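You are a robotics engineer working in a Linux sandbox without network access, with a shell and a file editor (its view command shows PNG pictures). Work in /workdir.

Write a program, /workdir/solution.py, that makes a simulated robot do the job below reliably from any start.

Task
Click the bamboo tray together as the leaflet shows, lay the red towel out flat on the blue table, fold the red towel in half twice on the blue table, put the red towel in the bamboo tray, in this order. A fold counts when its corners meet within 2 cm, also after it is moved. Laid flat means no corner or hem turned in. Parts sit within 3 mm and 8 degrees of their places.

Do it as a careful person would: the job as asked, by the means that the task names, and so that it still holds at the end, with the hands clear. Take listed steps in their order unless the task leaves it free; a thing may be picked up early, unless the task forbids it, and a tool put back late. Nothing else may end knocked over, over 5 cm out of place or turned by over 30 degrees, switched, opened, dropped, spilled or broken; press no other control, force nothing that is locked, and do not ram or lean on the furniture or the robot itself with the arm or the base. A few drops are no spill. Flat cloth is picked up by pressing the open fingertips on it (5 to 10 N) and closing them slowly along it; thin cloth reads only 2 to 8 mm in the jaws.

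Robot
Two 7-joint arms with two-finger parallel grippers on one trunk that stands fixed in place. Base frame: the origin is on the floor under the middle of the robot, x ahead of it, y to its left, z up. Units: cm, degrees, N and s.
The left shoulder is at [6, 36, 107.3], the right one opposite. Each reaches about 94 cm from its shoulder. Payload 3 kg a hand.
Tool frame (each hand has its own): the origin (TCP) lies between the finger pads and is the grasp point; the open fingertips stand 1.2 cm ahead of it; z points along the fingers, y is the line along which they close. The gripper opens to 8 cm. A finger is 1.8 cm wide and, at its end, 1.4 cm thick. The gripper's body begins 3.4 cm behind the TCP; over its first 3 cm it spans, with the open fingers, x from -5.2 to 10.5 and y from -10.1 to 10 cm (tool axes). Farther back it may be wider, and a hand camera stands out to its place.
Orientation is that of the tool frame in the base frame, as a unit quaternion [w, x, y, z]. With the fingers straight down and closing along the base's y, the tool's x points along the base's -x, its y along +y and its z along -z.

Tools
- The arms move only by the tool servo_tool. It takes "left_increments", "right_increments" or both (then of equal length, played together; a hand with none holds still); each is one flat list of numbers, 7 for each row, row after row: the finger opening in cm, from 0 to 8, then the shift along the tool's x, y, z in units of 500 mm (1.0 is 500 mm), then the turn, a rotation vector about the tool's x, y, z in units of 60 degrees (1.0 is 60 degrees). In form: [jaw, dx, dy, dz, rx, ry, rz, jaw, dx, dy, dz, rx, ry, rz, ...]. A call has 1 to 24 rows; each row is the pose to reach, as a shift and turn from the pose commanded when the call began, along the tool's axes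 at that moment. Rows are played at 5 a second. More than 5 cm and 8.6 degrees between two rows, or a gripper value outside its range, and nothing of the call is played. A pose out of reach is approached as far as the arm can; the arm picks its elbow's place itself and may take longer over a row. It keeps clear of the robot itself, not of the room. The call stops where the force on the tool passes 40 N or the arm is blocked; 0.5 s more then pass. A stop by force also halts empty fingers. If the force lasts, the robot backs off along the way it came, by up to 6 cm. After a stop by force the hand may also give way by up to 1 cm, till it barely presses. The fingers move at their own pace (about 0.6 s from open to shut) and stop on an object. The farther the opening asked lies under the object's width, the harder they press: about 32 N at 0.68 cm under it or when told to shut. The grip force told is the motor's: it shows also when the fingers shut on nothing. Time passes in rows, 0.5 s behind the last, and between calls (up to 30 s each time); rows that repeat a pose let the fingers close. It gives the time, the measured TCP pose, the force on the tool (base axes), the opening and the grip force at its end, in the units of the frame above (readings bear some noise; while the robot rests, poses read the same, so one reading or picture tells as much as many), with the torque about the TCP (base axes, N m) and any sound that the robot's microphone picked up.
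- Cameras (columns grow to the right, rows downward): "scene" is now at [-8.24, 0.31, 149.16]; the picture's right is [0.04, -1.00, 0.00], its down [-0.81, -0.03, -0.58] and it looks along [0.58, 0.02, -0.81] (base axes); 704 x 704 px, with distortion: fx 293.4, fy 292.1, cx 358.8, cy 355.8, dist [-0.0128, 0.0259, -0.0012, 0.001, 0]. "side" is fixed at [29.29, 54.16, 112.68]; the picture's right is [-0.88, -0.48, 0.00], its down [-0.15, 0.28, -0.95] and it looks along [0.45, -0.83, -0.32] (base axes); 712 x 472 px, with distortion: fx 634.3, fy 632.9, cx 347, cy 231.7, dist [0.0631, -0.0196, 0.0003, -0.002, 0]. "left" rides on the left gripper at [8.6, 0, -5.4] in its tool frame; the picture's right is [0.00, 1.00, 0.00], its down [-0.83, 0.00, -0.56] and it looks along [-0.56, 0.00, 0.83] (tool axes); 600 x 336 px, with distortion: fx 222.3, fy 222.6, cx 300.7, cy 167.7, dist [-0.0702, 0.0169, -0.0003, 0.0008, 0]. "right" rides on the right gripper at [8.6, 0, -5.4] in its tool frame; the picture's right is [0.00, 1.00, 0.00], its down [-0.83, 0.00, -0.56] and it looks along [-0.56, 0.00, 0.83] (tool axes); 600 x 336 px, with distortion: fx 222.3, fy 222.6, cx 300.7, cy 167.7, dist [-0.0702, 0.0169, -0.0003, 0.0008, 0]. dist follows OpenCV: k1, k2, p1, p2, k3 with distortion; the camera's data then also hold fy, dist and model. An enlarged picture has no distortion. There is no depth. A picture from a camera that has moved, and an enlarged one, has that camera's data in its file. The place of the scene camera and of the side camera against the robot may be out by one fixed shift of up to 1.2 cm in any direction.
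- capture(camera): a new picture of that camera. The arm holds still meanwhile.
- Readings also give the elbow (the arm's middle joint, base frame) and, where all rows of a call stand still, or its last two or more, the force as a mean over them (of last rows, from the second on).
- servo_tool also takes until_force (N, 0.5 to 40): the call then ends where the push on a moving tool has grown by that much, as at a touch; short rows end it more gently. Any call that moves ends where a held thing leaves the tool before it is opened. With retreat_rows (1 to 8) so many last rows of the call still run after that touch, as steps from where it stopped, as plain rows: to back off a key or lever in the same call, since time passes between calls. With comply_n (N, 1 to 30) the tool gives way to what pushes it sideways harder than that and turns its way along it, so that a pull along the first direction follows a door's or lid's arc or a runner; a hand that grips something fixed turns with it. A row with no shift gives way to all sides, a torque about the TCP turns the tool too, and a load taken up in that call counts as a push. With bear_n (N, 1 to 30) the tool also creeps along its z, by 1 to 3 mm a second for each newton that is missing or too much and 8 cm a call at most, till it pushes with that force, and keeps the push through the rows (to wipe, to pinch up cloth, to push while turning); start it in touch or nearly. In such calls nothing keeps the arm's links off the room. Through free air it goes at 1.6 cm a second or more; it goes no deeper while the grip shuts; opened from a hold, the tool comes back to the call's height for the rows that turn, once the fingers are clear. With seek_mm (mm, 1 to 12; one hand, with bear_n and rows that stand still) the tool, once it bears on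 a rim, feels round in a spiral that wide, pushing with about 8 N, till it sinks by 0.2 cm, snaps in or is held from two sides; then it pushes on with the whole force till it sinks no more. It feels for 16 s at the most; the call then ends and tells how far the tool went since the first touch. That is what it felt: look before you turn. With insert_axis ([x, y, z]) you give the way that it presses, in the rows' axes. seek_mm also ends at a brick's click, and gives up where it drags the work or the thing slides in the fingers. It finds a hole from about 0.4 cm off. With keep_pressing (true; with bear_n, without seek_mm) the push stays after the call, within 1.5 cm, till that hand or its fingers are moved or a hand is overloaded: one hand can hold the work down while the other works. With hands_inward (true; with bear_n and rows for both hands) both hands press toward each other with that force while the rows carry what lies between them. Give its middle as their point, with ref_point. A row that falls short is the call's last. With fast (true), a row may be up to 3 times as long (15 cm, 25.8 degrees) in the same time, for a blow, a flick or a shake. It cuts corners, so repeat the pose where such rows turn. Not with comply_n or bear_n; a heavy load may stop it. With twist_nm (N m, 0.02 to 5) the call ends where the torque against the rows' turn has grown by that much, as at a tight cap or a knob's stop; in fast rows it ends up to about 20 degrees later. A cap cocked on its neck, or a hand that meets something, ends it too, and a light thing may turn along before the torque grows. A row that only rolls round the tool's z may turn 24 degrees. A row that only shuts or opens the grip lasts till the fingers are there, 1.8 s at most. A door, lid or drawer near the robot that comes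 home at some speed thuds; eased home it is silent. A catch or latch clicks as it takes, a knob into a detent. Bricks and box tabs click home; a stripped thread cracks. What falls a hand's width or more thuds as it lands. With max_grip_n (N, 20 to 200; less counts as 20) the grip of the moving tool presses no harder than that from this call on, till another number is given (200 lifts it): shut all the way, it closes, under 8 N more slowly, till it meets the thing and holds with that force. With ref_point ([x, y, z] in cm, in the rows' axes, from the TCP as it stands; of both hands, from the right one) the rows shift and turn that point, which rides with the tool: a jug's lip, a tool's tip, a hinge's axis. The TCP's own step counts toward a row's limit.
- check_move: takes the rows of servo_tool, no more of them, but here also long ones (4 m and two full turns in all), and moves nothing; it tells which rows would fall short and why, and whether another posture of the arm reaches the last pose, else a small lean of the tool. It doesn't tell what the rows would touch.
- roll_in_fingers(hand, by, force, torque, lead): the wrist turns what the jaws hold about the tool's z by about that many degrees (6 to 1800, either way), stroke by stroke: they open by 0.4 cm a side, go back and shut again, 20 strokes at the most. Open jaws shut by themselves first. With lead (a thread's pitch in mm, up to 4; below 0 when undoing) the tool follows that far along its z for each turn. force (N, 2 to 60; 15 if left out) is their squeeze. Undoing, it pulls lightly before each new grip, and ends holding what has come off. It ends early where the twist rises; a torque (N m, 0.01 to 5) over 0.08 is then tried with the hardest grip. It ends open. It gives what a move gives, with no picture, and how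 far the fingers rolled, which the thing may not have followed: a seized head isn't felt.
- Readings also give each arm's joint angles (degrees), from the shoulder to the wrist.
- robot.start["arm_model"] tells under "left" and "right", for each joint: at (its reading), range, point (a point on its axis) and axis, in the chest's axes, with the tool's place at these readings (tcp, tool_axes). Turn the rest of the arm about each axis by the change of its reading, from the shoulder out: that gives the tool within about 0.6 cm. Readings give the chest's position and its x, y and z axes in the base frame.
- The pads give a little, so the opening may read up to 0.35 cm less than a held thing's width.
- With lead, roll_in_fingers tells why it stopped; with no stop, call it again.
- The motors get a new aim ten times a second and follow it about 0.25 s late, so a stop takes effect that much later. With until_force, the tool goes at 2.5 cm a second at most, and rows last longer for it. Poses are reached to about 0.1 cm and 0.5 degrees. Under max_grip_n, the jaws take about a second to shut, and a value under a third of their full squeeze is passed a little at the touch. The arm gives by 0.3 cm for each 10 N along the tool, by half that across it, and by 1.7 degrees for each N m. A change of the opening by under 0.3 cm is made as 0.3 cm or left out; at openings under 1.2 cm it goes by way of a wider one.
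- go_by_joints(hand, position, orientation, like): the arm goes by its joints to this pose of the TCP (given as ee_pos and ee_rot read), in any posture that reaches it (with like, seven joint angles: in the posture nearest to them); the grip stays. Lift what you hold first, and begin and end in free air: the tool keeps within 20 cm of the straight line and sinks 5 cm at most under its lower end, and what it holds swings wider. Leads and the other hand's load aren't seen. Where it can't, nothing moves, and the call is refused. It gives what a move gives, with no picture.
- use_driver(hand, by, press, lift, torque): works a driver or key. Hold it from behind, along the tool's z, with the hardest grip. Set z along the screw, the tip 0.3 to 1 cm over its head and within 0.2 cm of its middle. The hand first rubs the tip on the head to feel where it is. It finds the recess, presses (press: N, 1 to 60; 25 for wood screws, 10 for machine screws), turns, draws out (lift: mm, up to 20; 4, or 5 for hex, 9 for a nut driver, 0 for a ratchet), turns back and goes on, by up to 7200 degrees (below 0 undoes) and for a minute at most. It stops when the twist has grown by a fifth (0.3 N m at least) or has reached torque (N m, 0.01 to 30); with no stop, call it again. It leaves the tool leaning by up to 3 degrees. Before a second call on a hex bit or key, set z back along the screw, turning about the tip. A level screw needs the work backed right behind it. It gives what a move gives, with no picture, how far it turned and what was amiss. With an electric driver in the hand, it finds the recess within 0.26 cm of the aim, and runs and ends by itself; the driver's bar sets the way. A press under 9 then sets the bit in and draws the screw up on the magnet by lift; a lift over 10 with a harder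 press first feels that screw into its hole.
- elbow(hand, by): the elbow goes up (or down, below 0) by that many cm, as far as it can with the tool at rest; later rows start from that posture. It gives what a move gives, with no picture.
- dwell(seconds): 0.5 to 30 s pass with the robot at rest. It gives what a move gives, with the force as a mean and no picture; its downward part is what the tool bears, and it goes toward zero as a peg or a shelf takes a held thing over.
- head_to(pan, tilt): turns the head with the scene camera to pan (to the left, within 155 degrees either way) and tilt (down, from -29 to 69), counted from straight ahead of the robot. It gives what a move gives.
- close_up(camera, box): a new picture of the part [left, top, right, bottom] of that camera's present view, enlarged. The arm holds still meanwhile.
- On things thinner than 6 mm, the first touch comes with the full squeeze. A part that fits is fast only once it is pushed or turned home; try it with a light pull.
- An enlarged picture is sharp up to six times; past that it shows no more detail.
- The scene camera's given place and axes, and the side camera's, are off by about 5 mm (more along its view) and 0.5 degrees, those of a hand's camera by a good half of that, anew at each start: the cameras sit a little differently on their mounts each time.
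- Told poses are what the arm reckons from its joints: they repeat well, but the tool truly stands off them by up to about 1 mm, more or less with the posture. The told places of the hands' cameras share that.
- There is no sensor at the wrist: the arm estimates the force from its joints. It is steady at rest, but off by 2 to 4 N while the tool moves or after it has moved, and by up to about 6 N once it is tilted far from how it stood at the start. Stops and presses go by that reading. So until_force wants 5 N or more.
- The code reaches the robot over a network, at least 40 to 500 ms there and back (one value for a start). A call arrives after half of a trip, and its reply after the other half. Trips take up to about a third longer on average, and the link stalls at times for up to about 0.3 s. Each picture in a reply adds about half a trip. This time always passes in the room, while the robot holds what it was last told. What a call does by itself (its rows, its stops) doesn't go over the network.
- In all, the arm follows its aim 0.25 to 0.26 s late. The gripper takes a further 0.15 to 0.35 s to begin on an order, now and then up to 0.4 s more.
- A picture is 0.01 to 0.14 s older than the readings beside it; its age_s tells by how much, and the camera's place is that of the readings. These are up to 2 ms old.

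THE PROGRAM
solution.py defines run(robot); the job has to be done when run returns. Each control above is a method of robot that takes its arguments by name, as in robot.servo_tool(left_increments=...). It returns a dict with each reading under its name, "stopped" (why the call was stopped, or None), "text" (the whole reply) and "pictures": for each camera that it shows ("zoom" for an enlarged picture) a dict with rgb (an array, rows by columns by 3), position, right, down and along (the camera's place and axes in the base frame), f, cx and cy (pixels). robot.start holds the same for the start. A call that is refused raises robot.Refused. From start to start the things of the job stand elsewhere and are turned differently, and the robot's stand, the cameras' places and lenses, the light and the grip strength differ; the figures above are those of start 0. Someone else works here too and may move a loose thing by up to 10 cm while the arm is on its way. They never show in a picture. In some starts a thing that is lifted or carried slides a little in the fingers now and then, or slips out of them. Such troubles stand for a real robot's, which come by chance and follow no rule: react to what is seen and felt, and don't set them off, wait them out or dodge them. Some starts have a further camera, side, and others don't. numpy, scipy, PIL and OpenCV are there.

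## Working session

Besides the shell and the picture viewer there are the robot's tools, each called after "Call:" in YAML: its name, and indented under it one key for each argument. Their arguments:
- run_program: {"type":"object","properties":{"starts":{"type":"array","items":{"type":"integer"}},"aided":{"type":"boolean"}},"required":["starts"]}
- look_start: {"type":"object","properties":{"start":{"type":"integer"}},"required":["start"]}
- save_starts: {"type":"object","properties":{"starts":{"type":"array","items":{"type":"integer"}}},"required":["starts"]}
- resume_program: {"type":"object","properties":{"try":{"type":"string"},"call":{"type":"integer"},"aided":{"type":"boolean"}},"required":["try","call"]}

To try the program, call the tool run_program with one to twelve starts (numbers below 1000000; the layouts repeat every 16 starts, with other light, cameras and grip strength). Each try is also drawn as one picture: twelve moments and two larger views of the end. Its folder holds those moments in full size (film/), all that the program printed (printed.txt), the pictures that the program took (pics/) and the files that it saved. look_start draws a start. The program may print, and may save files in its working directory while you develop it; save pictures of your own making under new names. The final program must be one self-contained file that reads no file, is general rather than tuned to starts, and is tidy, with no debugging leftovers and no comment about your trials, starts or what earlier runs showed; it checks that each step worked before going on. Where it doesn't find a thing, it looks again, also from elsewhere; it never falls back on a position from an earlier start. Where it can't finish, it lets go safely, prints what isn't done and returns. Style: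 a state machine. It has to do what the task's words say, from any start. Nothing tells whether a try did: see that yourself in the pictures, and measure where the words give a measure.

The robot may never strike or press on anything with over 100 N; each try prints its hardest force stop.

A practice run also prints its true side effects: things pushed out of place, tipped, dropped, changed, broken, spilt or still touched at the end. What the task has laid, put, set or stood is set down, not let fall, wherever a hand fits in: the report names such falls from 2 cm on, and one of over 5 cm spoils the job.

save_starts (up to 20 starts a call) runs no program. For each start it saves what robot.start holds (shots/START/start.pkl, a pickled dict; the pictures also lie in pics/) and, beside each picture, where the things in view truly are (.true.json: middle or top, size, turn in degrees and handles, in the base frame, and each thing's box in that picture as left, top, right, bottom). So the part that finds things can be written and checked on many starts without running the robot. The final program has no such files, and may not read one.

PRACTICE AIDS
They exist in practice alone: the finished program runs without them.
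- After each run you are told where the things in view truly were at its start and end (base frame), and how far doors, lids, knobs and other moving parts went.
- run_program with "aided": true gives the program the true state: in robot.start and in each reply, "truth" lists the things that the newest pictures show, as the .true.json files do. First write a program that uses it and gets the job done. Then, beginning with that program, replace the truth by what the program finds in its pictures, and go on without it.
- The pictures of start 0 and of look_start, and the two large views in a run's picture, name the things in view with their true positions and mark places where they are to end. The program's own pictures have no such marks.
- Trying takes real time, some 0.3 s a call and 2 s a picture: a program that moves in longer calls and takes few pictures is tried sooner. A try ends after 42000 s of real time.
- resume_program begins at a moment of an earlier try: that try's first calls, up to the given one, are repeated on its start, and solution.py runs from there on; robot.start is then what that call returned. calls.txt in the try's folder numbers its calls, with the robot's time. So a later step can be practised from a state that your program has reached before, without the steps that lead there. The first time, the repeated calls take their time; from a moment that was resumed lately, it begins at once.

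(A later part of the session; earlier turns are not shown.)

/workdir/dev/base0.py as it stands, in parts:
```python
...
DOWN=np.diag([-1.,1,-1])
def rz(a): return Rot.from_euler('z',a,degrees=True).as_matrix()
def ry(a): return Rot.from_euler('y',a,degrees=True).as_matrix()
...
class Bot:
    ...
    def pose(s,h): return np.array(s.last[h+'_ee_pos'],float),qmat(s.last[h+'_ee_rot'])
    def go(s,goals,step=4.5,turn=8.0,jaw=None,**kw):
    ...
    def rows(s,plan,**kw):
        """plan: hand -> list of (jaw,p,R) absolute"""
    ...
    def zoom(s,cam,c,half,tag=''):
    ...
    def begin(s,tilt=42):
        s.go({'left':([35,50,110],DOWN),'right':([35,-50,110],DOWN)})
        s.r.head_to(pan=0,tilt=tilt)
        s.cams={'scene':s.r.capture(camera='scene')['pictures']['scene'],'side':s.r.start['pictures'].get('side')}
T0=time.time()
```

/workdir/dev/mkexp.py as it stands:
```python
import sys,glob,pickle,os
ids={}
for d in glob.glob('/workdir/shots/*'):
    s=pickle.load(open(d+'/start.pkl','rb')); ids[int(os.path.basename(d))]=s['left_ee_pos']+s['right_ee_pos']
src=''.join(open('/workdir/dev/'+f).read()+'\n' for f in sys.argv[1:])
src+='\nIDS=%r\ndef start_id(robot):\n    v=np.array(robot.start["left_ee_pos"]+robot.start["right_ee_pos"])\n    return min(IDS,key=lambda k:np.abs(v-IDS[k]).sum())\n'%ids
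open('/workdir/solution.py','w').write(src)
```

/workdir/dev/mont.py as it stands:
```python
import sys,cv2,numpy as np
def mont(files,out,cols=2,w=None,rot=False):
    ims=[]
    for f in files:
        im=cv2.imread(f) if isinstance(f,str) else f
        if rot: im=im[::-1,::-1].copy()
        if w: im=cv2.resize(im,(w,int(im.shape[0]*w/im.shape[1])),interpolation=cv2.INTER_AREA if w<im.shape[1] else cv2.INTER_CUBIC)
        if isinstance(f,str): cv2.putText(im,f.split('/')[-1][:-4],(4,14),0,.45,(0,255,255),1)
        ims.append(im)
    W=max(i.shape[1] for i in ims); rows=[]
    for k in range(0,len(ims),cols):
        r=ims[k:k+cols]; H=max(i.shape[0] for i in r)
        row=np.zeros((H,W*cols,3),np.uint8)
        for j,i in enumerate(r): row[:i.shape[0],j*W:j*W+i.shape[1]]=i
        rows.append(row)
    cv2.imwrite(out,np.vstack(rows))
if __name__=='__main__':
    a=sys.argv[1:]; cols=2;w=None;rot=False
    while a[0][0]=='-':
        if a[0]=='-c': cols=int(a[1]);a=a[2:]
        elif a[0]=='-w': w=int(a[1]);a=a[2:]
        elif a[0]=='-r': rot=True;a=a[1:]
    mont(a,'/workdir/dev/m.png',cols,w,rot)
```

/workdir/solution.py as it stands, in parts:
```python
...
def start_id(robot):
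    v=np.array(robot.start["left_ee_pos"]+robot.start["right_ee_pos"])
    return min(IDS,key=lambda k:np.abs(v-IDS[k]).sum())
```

```bash
cd /workdir; for d in $(ls -d runs/* | tail -3); do echo == $d; grep -v -E '^(left_|right_|chest|head|t:|left j|right j)' $d/printed.txt | cut -c1-330; done
```

```text
== runs/005_start18
start 18 00:26:54
closed t 18.3 left [63.57, 46.05, 75.32] F [-2.6, -2.0, 7.9] w 0.55 4.5 stop None [] real 89.3
 towel [[45.6, 10.6, 74.1], [81.2, 10.9, 74.1], [78.9, 60.8, 74.1], [47.5, 60.5, 74.1]] 76.2 0.98
closed t 39.5 left [63.65, 57.06, 75.35] F [-1.6, -3.8, 7.2] w 0.23 35.0 stop None [] real 189.9
closed t 39.5 right [63.54, 14.18, 75.39] F [-1.3, -0.9, 8.5] w 0.23 35.3 stop None [] real 189.9
 towel [[62.5, 10.8, 78.9], [63.6, 11.9, 78.3], [63.4, 61.6, 82.8], [63.1, 60.5, 80.5]] 98.1 0.09
 towel [[56.4, 11.0, 74.1], [57.6, 12.3, 74.3], [56.7, 60.7, 74.1], [55.3, 60.2, 74.1]] 77.0 0.49
end 00:32:03
== runs/005_start34
start 34 00:26:54
 t 8.0 right [58.03, -0.1, 99.75] F [0.2, 3.1, 0.3] w 1.2 0.1 stop None [] real 13.8
pre t 11.6 left [68.68, 12.07, 107.75] F [0.7, 0.3, -0.7] w 2.99 0.0 stop None ['left hand out of reach, approached as far as the arm can: row 12 (row 12: the arm is stretched; short by 1.8 cm and 2.0 degrees)'] real 20.6
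at 45 4.2 t 14.5 left [62.2, 0.08, 99.96] F [1.5, 1.5, -0.2] w 2.99 0.0 stop None [] real 27.1
[ 62.2   0.  100. ] t: 14.5
 towel [[45.8, -0.7, 74.1], [81.2, -0.6, 74.1], [81.4, 49.2, 74.1], [45.9, 49.3, 74.1]] 74.2 1.0
pre t 18.2 left [71.69, 9.14, 109.33] F [0.2, 1.0, 0.6] w 2.99 0.0 stop None [] real 39.6
at 30 6.2 t 21.2 left [64.21, -0.08, 99.94] F [1.2, 2.0, 1.0] w 2.99 0.2 stop None [] real 45.2
[ 64.2   0.  100. ] t: 21.2
 towel [[45.8, -0.7, 74.1], [81.2, -0.6, 74.1], [81.4, 49.2, 74.1], [45.9, 49.3, 74.1]] 74.2 1.0
pre t 24.4 left [68.18, 10.28, 110.01] F [1.8, 2.5, -0.5] w 2.99 0.1 stop None [] real 53.0
at 15 6.2 t 27.1 left [64.14, -0.12, 100.22] F [1.5, 2.2, 0.5] w 2.99 0.0 stop None [] real 57.6
[ 64.2   0.  100. ] t: 27.1
 towel [[45.8, -0.7, 74.1], [81.2, -0.6, 74.1], [81.4, 49.2, 74.1], [45.9, 49.3, 74.1]] 74.2 1.0
pre t 30.1 left [64.21, 10.56, 110.56] F [0.9, -0.8, 0.0] w 2.99 0.1 stop None [] real 65.3
at 0 6.2 t 32.8 left [64.12, 0.02, 100.05] F [0.7, 0.6, 0.4] w 2.99 0.0 stop None [] real 72.0
[ 64.2   0.  100. ] t: 32.8
 towel [[45.8, -0.7, 74.1], [81.2, -0.6, 74.1], [81.4, 49.2, 74.1], [45.9, 49.3, 74.1]] 74.2 1.0
end 00:28:15
== runs/005_start36
start 36 00:26:54
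 towel [[49.7, 30.1, 76.2], [51.1, 10.4, 74.1], [70.0, 12.7, 74.5], [70.1, 26.8, 74.1]] 80.2 0.23
 towel [[49.7, 30.1, 76.2], [51.1, 10.4, 74.1], [70.0, 12.7, 74.5], [70.1, 26.8, 74.1]] 80.2 0.23
 towel [[49.7, 30.1, 76.2], [51.1, 10.4, 74.1], [70.0, 12.7, 74.5], [70.1, 26.8, 74.1]] 80.2 0.23
 t 16.1 left [50.44, 31.02, 90.03] F [-0.1, -1.6, 0.1] w 7.99 0.0 stop None [] real 31.7
 t 16.1 right [51.82, 9.98, 90.08] F [-0.1, -0.4, 0.5] w 7.99 0.1 stop None [] real 31.7
closed t 29.6 left [51.62, 28.76, 75.44] F [0.2, 0.6, 6.8] w 0.49 30.3 stop None [] real 145.2
closed t 29.6 right [52.53, 12.06, 75.75] F [0.3, 0.6, 6.9] w 0.63 4.0 stop None [] real 145.2
 towel [[51.2, 32.3, 87.0], [48.3, 7.9, 74.2], [70.4, 11.8, 74.6], [70.2, 26.8, 74.1]] 87.5 0.26
 towel [[51.2, 32.3, 87.0], [48.4, 7.9, 74.2], [70.5, 11.7, 74.6], [70.2, 26.8, 74.1]] 87.5 0.26
 t 35.8 left [51.48, 33.04, 115.24] F [1.1, -18.1, -1.7] w 0.43 30.2 stop None [] real 202.6
 t 35.8 right [52.23, -0.29, 115.49] F [-0.7, 18.2, -1.2] w 0.33 30.5 stop None [] real 202.6
 towel [[51.1, 33.7, 117.2], [52.8, 4.2, 103.2], [52.5, 3.0, 78.2], [49.0, 27.5, 79.2]] 117.2 0.12
stopped stopped in row 4 (right hand): the force on the tool passed its limit at 50 N (the readings are from after the stop); the commanded pose is now the measured one
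 t 38.2 left [51.4, 33.67, 115.34] F [0.2, -0.1, -0.5] w 0.33 29.7 stop stopped in row 4 (right hand): the force on the tool passed its limit at 50 N (the readings are from after the stop); the commanded pose is now the measured one ['stops so far: 1, the hardest at 50 N', 'stopped in row 4 (right hand): the force on the tool pa
 t 38.2 right [51.86, -3.91, 115.75] F [0.6, 0.2, 0.0] w 0.0 20.8 stop stopped in row 4 (right hand): the force on the tool passed its limit at 50 N (the readings are from after the stop); the commanded pose is now the measured one ['stops so far: 1, the hardest at 50 N', 'stopped in row 4 (right hand): the force on the tool pas
 towel [[50.9, 34.4, 117.2], [55.6, 32.3, 83.0], [53.6, 33.0, 75.2], [62.2, 28.2, 75.9]] 117.2 0.11
end 00:30:48
```

```bash
cd /workdir; python3 dev/mont.py -c 3 -w 560 runs/005_start36/pics/*zoom.png runs/005_start18/pics/*zoom.png $(ls runs/005_start34/pics/*zoom.png | sed -n '1p;4p')
```

```text
(no output)
```

View /workdir/dev/m.png

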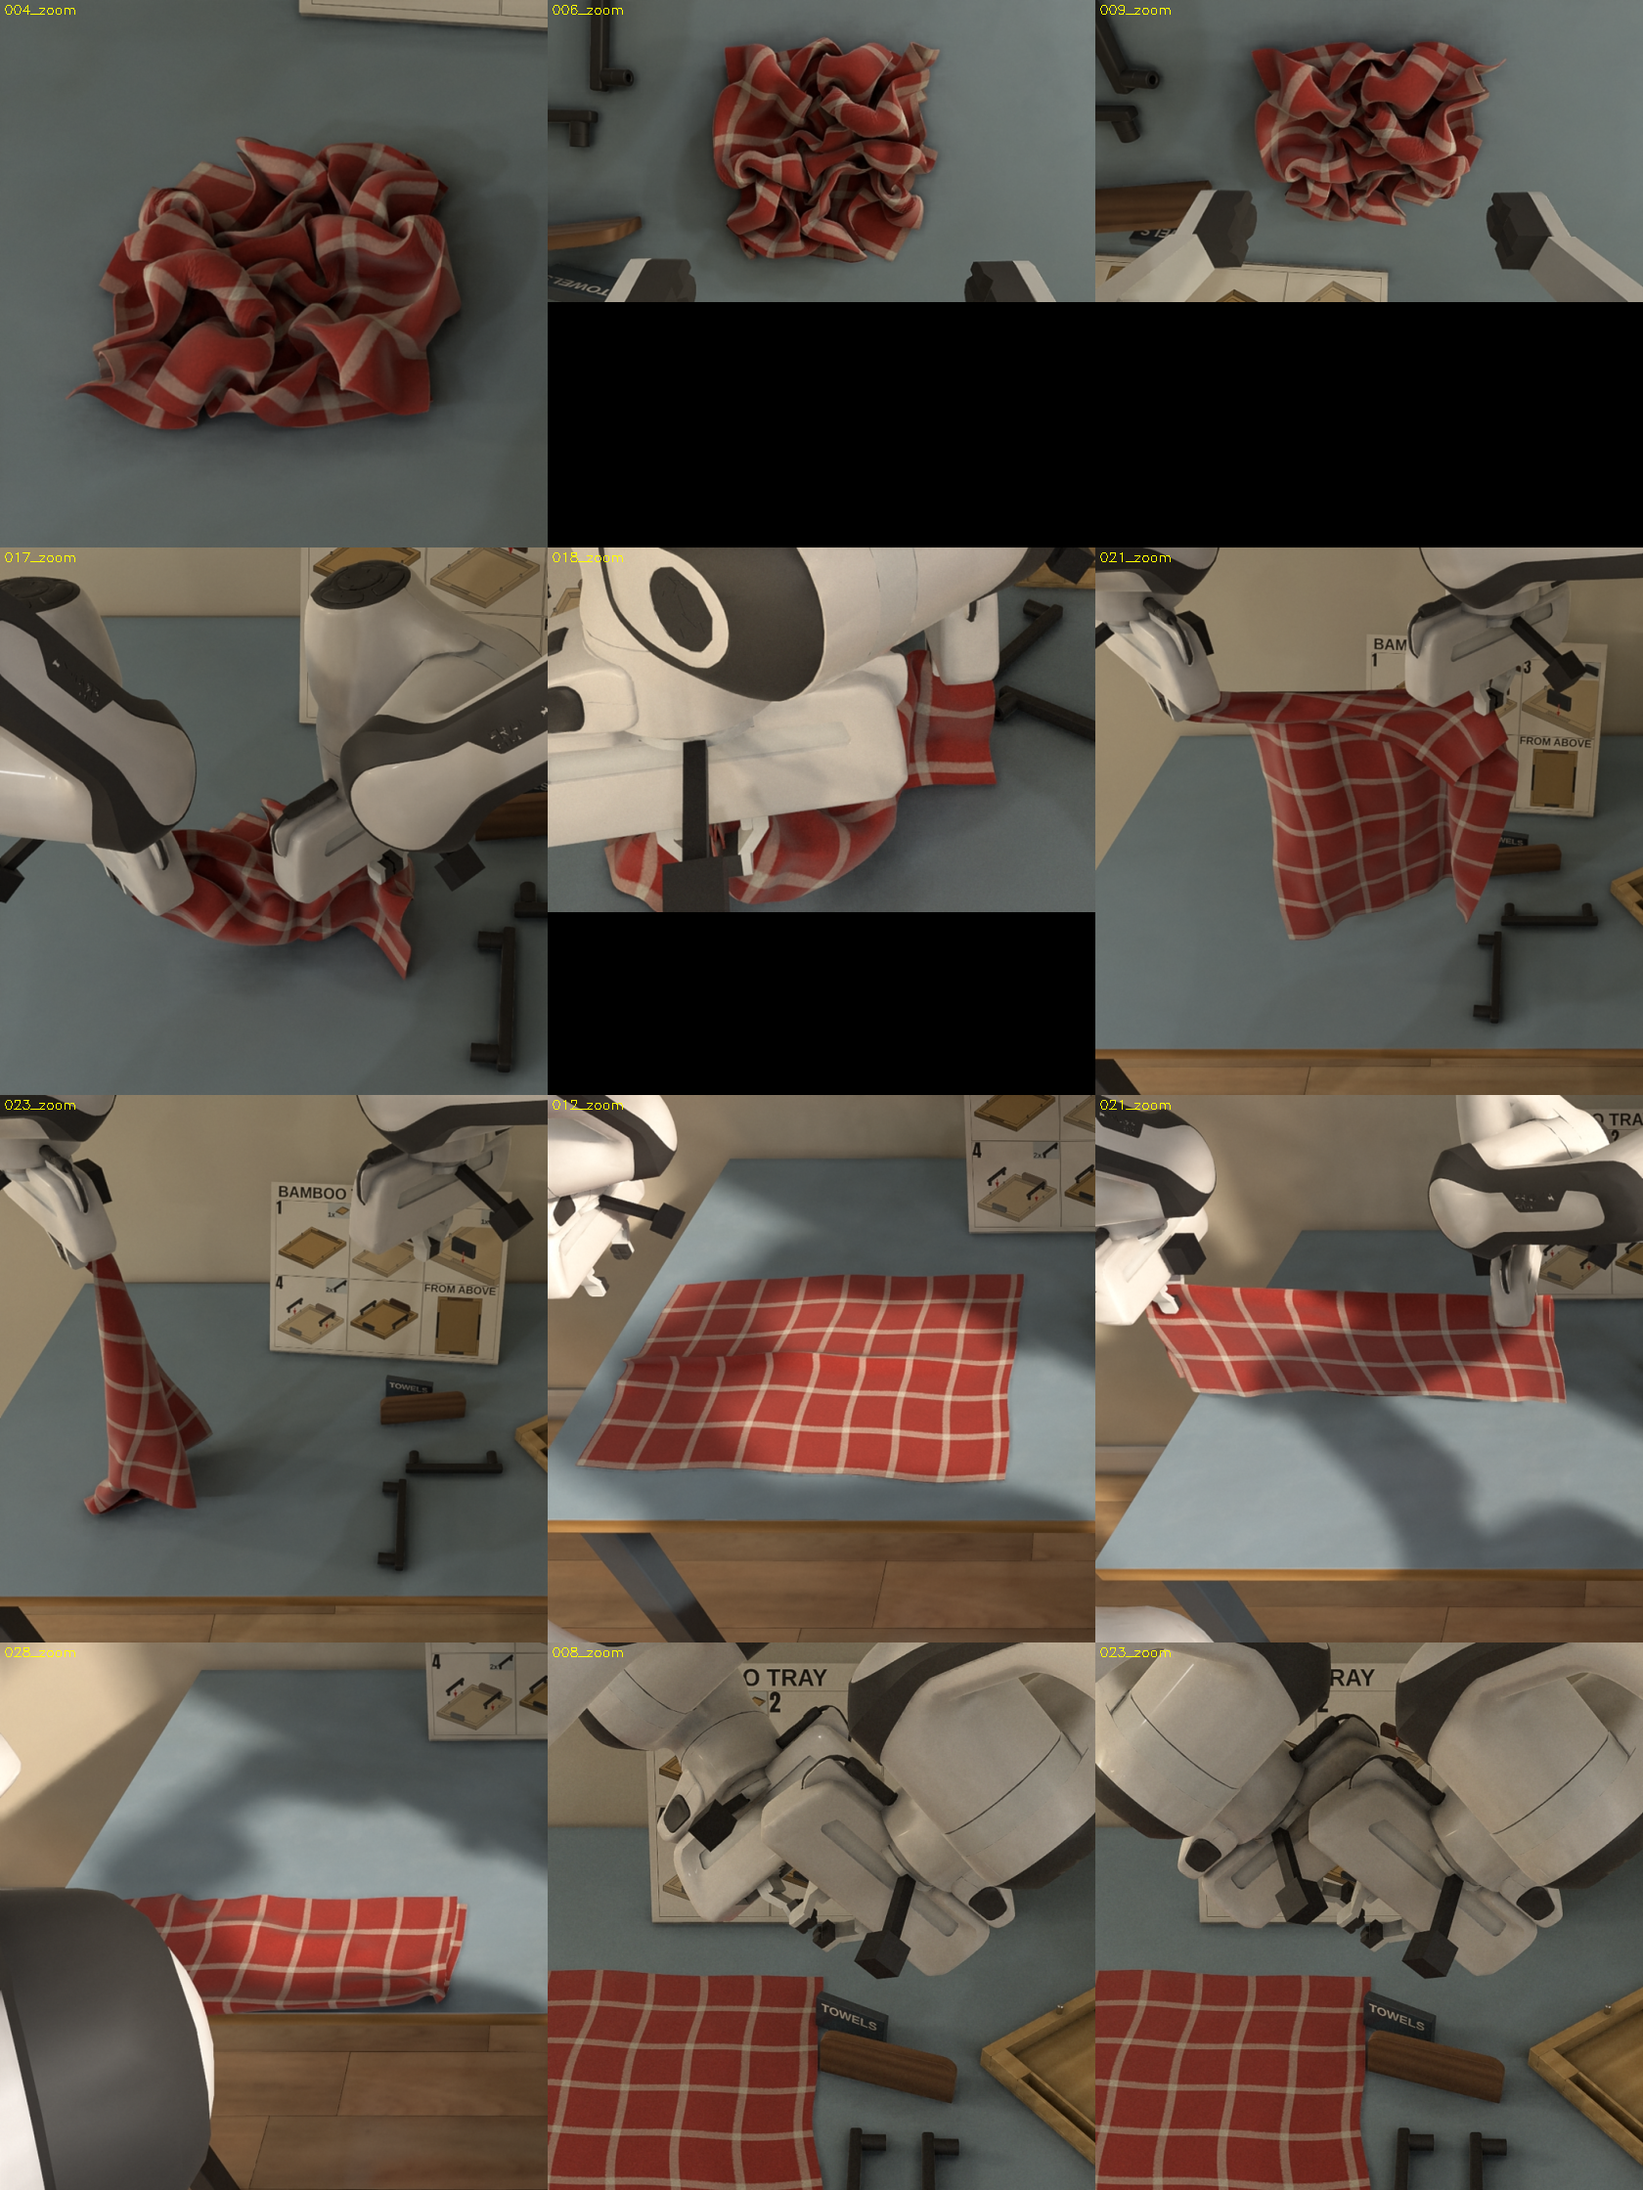

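Call:
save_starts:
  starts: [98,114,130,146,162,178,100,116,132,148,164,180,24,25,26,27,28,29,30,31]

```text
shots/98: start.pkl, pics/000_scene.true.json, pics/000_right.true.json, pics/000_left.true.json, pics/000_side.true.json
shots/114: start.pkl, pics/000_scene.true.json, pics/000_right.true.json, pics/000_left.true.json, pics/000_side.true.json
shots/130: start.pkl, pics/000_scene.true.json, pics/000_right.true.json, pics/000_left.true.json, pics/000_side.true.json
shots/146: start.pkl, pics/000_scene.true.json, pics/000_right.true.json, pics/000_left.true.json, pics/000_side.true.json
shots/162: start.pkl, pics/000_scene.true.json, pics/000_right.true.json, pics/000_left.true.json, pics/000_side.true.json
shots/178: start.pkl, pics/000_scene.true.json, pics/000_right.true.json, pics/000_left.true.json, pics/000_side.true.json
shots/100: start.pkl, pics/000_scene.true.json, pics/000_right.true.json, pics/000_left.true.json, pics/000_side.true.json
shots/116: start.pkl, pics/000_scene.true.json, pics/000_right.true.json, pics/000_left.true.json, pics/000_side.true.json
shots/132: start.pkl, pics/000_scene.true.json, pics/000_right.true.json, pics/000_left.true.json, pics/000_side.true.json
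shots/148: start.pkl, pics/000_scene.true.json, pics/000_right.true.json, pics/000_left.true.json, pics/000_side.true.json
shots/164: start.pkl, pics/000_scene.true.json, pics/000_right.true.json, pics/000_left.true.json, pics/000_side.true.json
shots/180: start.pkl, pics/000_scene.true.json, pics/000_right.true.json, pics/000_left.true.json, pics/000_side.true.json
shots/24: start.pkl, pics/000_scene.true.json, pics/000_right.true.json, pics/000_left.true.json, pics/000_side.true.json
shots/25: start.pkl, pics/000_scene.true.json, pics/000_right.true.json, pics/000_left.true.json, pics/000_side.true.json
shots/26: start.pkl, pics/000_scene.true.json, pics/000_right.true.json, pics/000_left.true.json, pics/000_side.true.json
shots/27: start.pkl, pics/000_scene.true.json, pics/000_right.true.json, pics/000_left.true.json, pics/000_side.true.json
shots/28: start.pkl, pics/000_scene.true.json, pics/000_right.true.json, pics/000_left.true.json, pics/000_side.true.json
shots/29: start.pkl, pics/000_scene.true.json, pics/000_right.true.json, pics/000_left.true.json, pics/000_side.true.json
shots/30: start.pkl, pics/000_scene.true.json, pics/000_right.true.json, pics/000_left.true.json, pics/000_side.true.json
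shots/31: start.pkl, pics/000_scene.true.json, pics/000_right.true.json, pics/000_left.true.json, pics/000_side.true.json
```

```bash
cd /workdir; cat > dev/ex.py <<'E'
LR=('left','right')
Z=np.array([0,0,1.])
def unit(v): v=np.array(v,float); return v/np.linalg.norm(v)
def rot(axis,deg): return Rot.from_rotvec(unit(axis)*np.radians(deg)).as_matrix()
def tool(close,cam,lean=0):
    """fingers down, closing along close, camera side nearest cam; lean>0: hand leans to the camera side"""
    y=unit([close[0],close[1],0]); z=-Z; x=np.cross(y,z)
    if x[:2]@np.array(cam[:2])<0: x,y=-x,-y
    return np.array([x,y,z]).T@ry(-lean)
def shift(b,hands,d,**kw):
    return b.go({h:(b.pose(h)[0]+np.array(d[h] if isinstance(d,dict) else d,float),b.pose(h)[1]) for h in hands},**kw)
def park(b): b.go({'left':([35,50,110],DOWN),'right':([35,-50,110],DOWN)})
def towel(b,c,half,tag):
    pic=b.cams['scene']; pos=pic['position'];A=np.array([pic['right'],pic['down'],pic['along']])
    q=A@(np.array(c,float)-pos); u=pic['cx']+pic['f']*q[0]/q[2]; v=pic['cy']+pic['f']*q[1]/q[2]; r=pic['f']*half/q[2]
    r=b.r.close_up(camera='scene',box=[int(u-r),int(v-r),int(u+r),int(v+r)])
    for t in r['truth']:
        if t['name']=='red towel':
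            C=np.array(t['own_corners']); print(tag,t['own_corners'],t['top_z'],t['lies_open']); return C
    print(tag,'not seen')
def pinch(b,spots,w,force,steps=(0.55,0.0),z=75.9):
    """spots: hand -> (xy,R); xy is where the tips meet the cloth"""
    P={}
    for h,(xy,R) in spots.items():
        tip=np.array([*xy[:2],z-1.2]); low=tip-R[:,2]*1.2
        low[2]+=0.7*abs(R[2,0]); P[h]=low
    b.go({h:(P[h]+8*Z,R) for h,(xy,R) in spots.items()},jaw={h:w for h in spots})
    b.go({h:(P[h],R) for h,(xy,R) in spots.items()})
    t=b.last['t']
    b.rows({h:[(w,*b.pose(h))]*3+[(w*s,*b.pose(h)) for s in steps] for h in spots},bear_n=force)
    print('pinch',round(b.last['t']-t,1),[(h,b.last[h+'_ee_pos'],b.last[h+'_gripper_width'],b.last[h+'_finger_force']) for h in spots])
def widths(b,hs,tag): print(tag,[(h,b.last[h+'_gripper_width'],b.last[h+'_finger_force'],b.last[h+'_wrist_force']) for h in hs],b.last['stopped'],[l for l in b.last['text'].split('\n') if 'short' in l or 'itself' in l])
def lay(b,hs,end,d,L,tilt,zend,ratio=1.3,drag=0,speed=2.5,Rs=None):
    """end: hand -> xy where the grip ends; d: direction of travel"""
    d=unit([d[0],d[1],0]); R0=Rs or {h:b.pose(h)[1] for h in hs}; ax=np.cross(Z,d)
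    Rt={h:rot(ax,tilt)@R0[h] for h in hs}
    top=74+L+2.5; trav=ratio*(top-zend)
    b.go({h:(np.array([*end[h][:2],top])-d*(trav+drag),Rt[h]) for h in hs},step=3); widths(b,hs,'at start')
    b.go({h:(np.array([*end[h][:2],zend])-d*drag,Rt[h]) for h in hs},step=speed)
    if drag: b.go({h:(np.array([*end[h][:2],zend]),Rt[h]) for h in hs},step=2)
    widths(b,hs,'laid')
def release(b,hs,d,style):
    d=unit([d[0],d[1],0])
    if style=='up':
        shift(b,hs,[0,0,0],jaw={h:2.5 for h in hs})
        shift(b,hs,d*3+Z*5,step=2)
    elif style=='wipe':
        shift(b,hs,[0,0,0],jaw={h:1.6 for h in hs})
        shift(b,hs,d*4+Z*0.5,step=1.5)
    elif style=='back':
        shift(b,hs,[0,0,0],jaw={h:2.0 for h in hs})
        shift(b,hs,{h:-b.pose(h)[1][:,2]*4+d*2 for h in hs},step=1.5)
    shift(b,hs,Z*15)
E
cat > dev/e2.py <<'E'
V={ # w1 force tilt1 rel  drag  w2 tilt2 transfer
 2:(5,7,28,'back',0,5,28,'T1'), 18:(5,7,28,'wipe',0,6,28,'T2'), 34:(5,7,0,'wipe',0,6,0,'T3'), 50:(4,7,28,'back',3,5,45,'T4'),
 66:(4,9,28,'up',0,7,45,'T3'), 82:(6,7,28,'back',3,7,28,'T1'), 98:(4.5,9,15,'wipe',3,6,45,'T2'),114:(4.5,5,28,'wipe',0,6,28,'T5'),
 130:(5,9,28,'back',0,8,45,'T6'),146:(4,7,0,'wipe',3,5,0,'T2')}
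def run(robot):
    b=Bot(robot); i=start_id(robot); print('start',i,V[i]); b.begin()
    w1,force,tilt1,rel,drag,w2,tilt2,T=V[i]
    C=towel(b,[63,25,74],33,'flat')
    near=(C[0]+C[3])/2; far=(C[1]+C[2])/2; u=unit(far-near); n=np.cross(Z,u)
    Rl=tool(n,-u,10); Rr=tool(n,-u,20)
    b.go({'left':(far+Z*25-u*8,Rl)}); b.go({'right':([40,0,100],Rr)})
    pinch(b,{'left':(far-u*2.5,Rl),'right':(near+u*2.5,Rr)},w1,force)
    shift(b,LR,Z*26,step=2.5); widths(b,LR,'up')
    sep=b.pose('left')[0]-b.pose('right')[0]
    towel(b,[63,25,85],25,'hang1')
    lay(b,LR,{'right':[47,7],'left':np.array([47,7])+sep[:2]},[0,-1],25,tilt1,75.7 if tilt1==0 else 76.3,ratio=1.2,drag=drag)
    release(b,LR,[0,-1],rel)
    b.go({'right':([40,-25,105],DOWN)}); b.go({'left':([45,48,105],DOWN)})
    C=towel(b,[63,20,74],24,'fold1'); print('GAP1',(C[0]-C[3]).round(1),(C[1]-C[2]).round(1))
    near=(C[0]+C[3])/2; far=(C[1]+C[2])/2; m=(near+far)/2; u=unit((far-near)*[1,1,0]); n=np.cross(Z,u)
    Rl=tool(u,n,5); Rr=tool(u,-n,5)
    a=m-n*3; c=m-n*20.5
    b.go({'left':(a+Z*20+n*5,Rl),'right':(c+Z*20-n*5,Rr)})
    pinch(b,{'left':(a,Rl),'right':(c,Rr)},w2,force,z=76.1)
    shift(b,LR,Z*18.5,step=2.5); widths(b,LR,'up')
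    towel(b,[63,20,85],22,'hang2')
    lay(b,LR,{h:[46,b.pose(h)[0][1]] for h in LR},[-1,0],17.5,tilt2,75.9 if tilt2==0 else 76.4,ratio=1.25,drag=drag)
    release(b,LR,[-1,0],rel)
    b.go({'right':([40,-25,105],DOWN),'left':([35,55,110],DOWN)})
    C=towel(b,[55,20,74],18,'fold2'); print('GAP2',max(np.linalg.norm(p-q) for p in C for q in C).round(1))
    m=C.mean(0); cx=m[0]-8.3; edge=m[1]-24.0
    h=('right',); L=23; ld=np.array([np.cos(np.radians(-55)),np.sin(np.radians(-55)),0]); hold=np.array([0,-1,0.]); endoff=11
    if T=='T1': xy=[cx,edge+3.5]; R=tool([0,1],[-1,0]); w=6
    if T=='T2': xy=[cx,edge+0.5]; R=tool([0,1],[-1,0]); w=7
    if T=='T3': xy=[cx,edge+2.5]; R=tool([1,0],[0,-1]); w=7
    if T=='T5': xy=[cx,edge+6]; R=tool([1,0],[0,-1]); w=7; L=19; endoff=6.5
    if T in('T4','T6'):
        xy=[m[0]-16+(3 if T=='T4' else 0.3),m[1]-12.3]; R=tool([1,0],[0,-1]); w=7; L=16; hold=np.array([-1.,0,0]); ld=np.array([np.cos(np.radians(215)),np.sin(np.radians(215)),0]); endoff=7
    b.go({'right':([*xy,95],R)})
    pinch(b,{'right':(xy,R)},w,9,z=76.6)
    shift(b,h,Z*(L+9)-hold*L*0.5,step=2.5); widths(b,h,'up')
    towel(b,[55,15,95],22,'hang3')
    ang=np.degrees(np.arctan2(np.cross(hold,ld)[2],hold@ld)); R2=rz(ang)@R
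    end=np.array([66.9,-37.5,0])+ld*endoff
    b.go({'right':(end-ld*L+Z*(74+L+11),R2)},step=3)
    lay(b,h,{'right':end},ld,L+0.6,0,77.2,ratio=0.95,Rs={'right':R2})
    release(b,h,ld*0.3,'up')
    b.go({'right':([62,-37.5,108],ry(15)@DOWN)})
    b.zoom('right',[66.9,-37.5,75],36)
    C=towel(b,[66.9,-37.5,74],22,'tray'); print('GAP3',max(np.linalg.norm(p-q) for p in C for q in C).round(1))
    print('real',time.time()-T0)
E
python3 dev/mkexp.py base0.py ex.py e2.py
```

```text
(no output)
```

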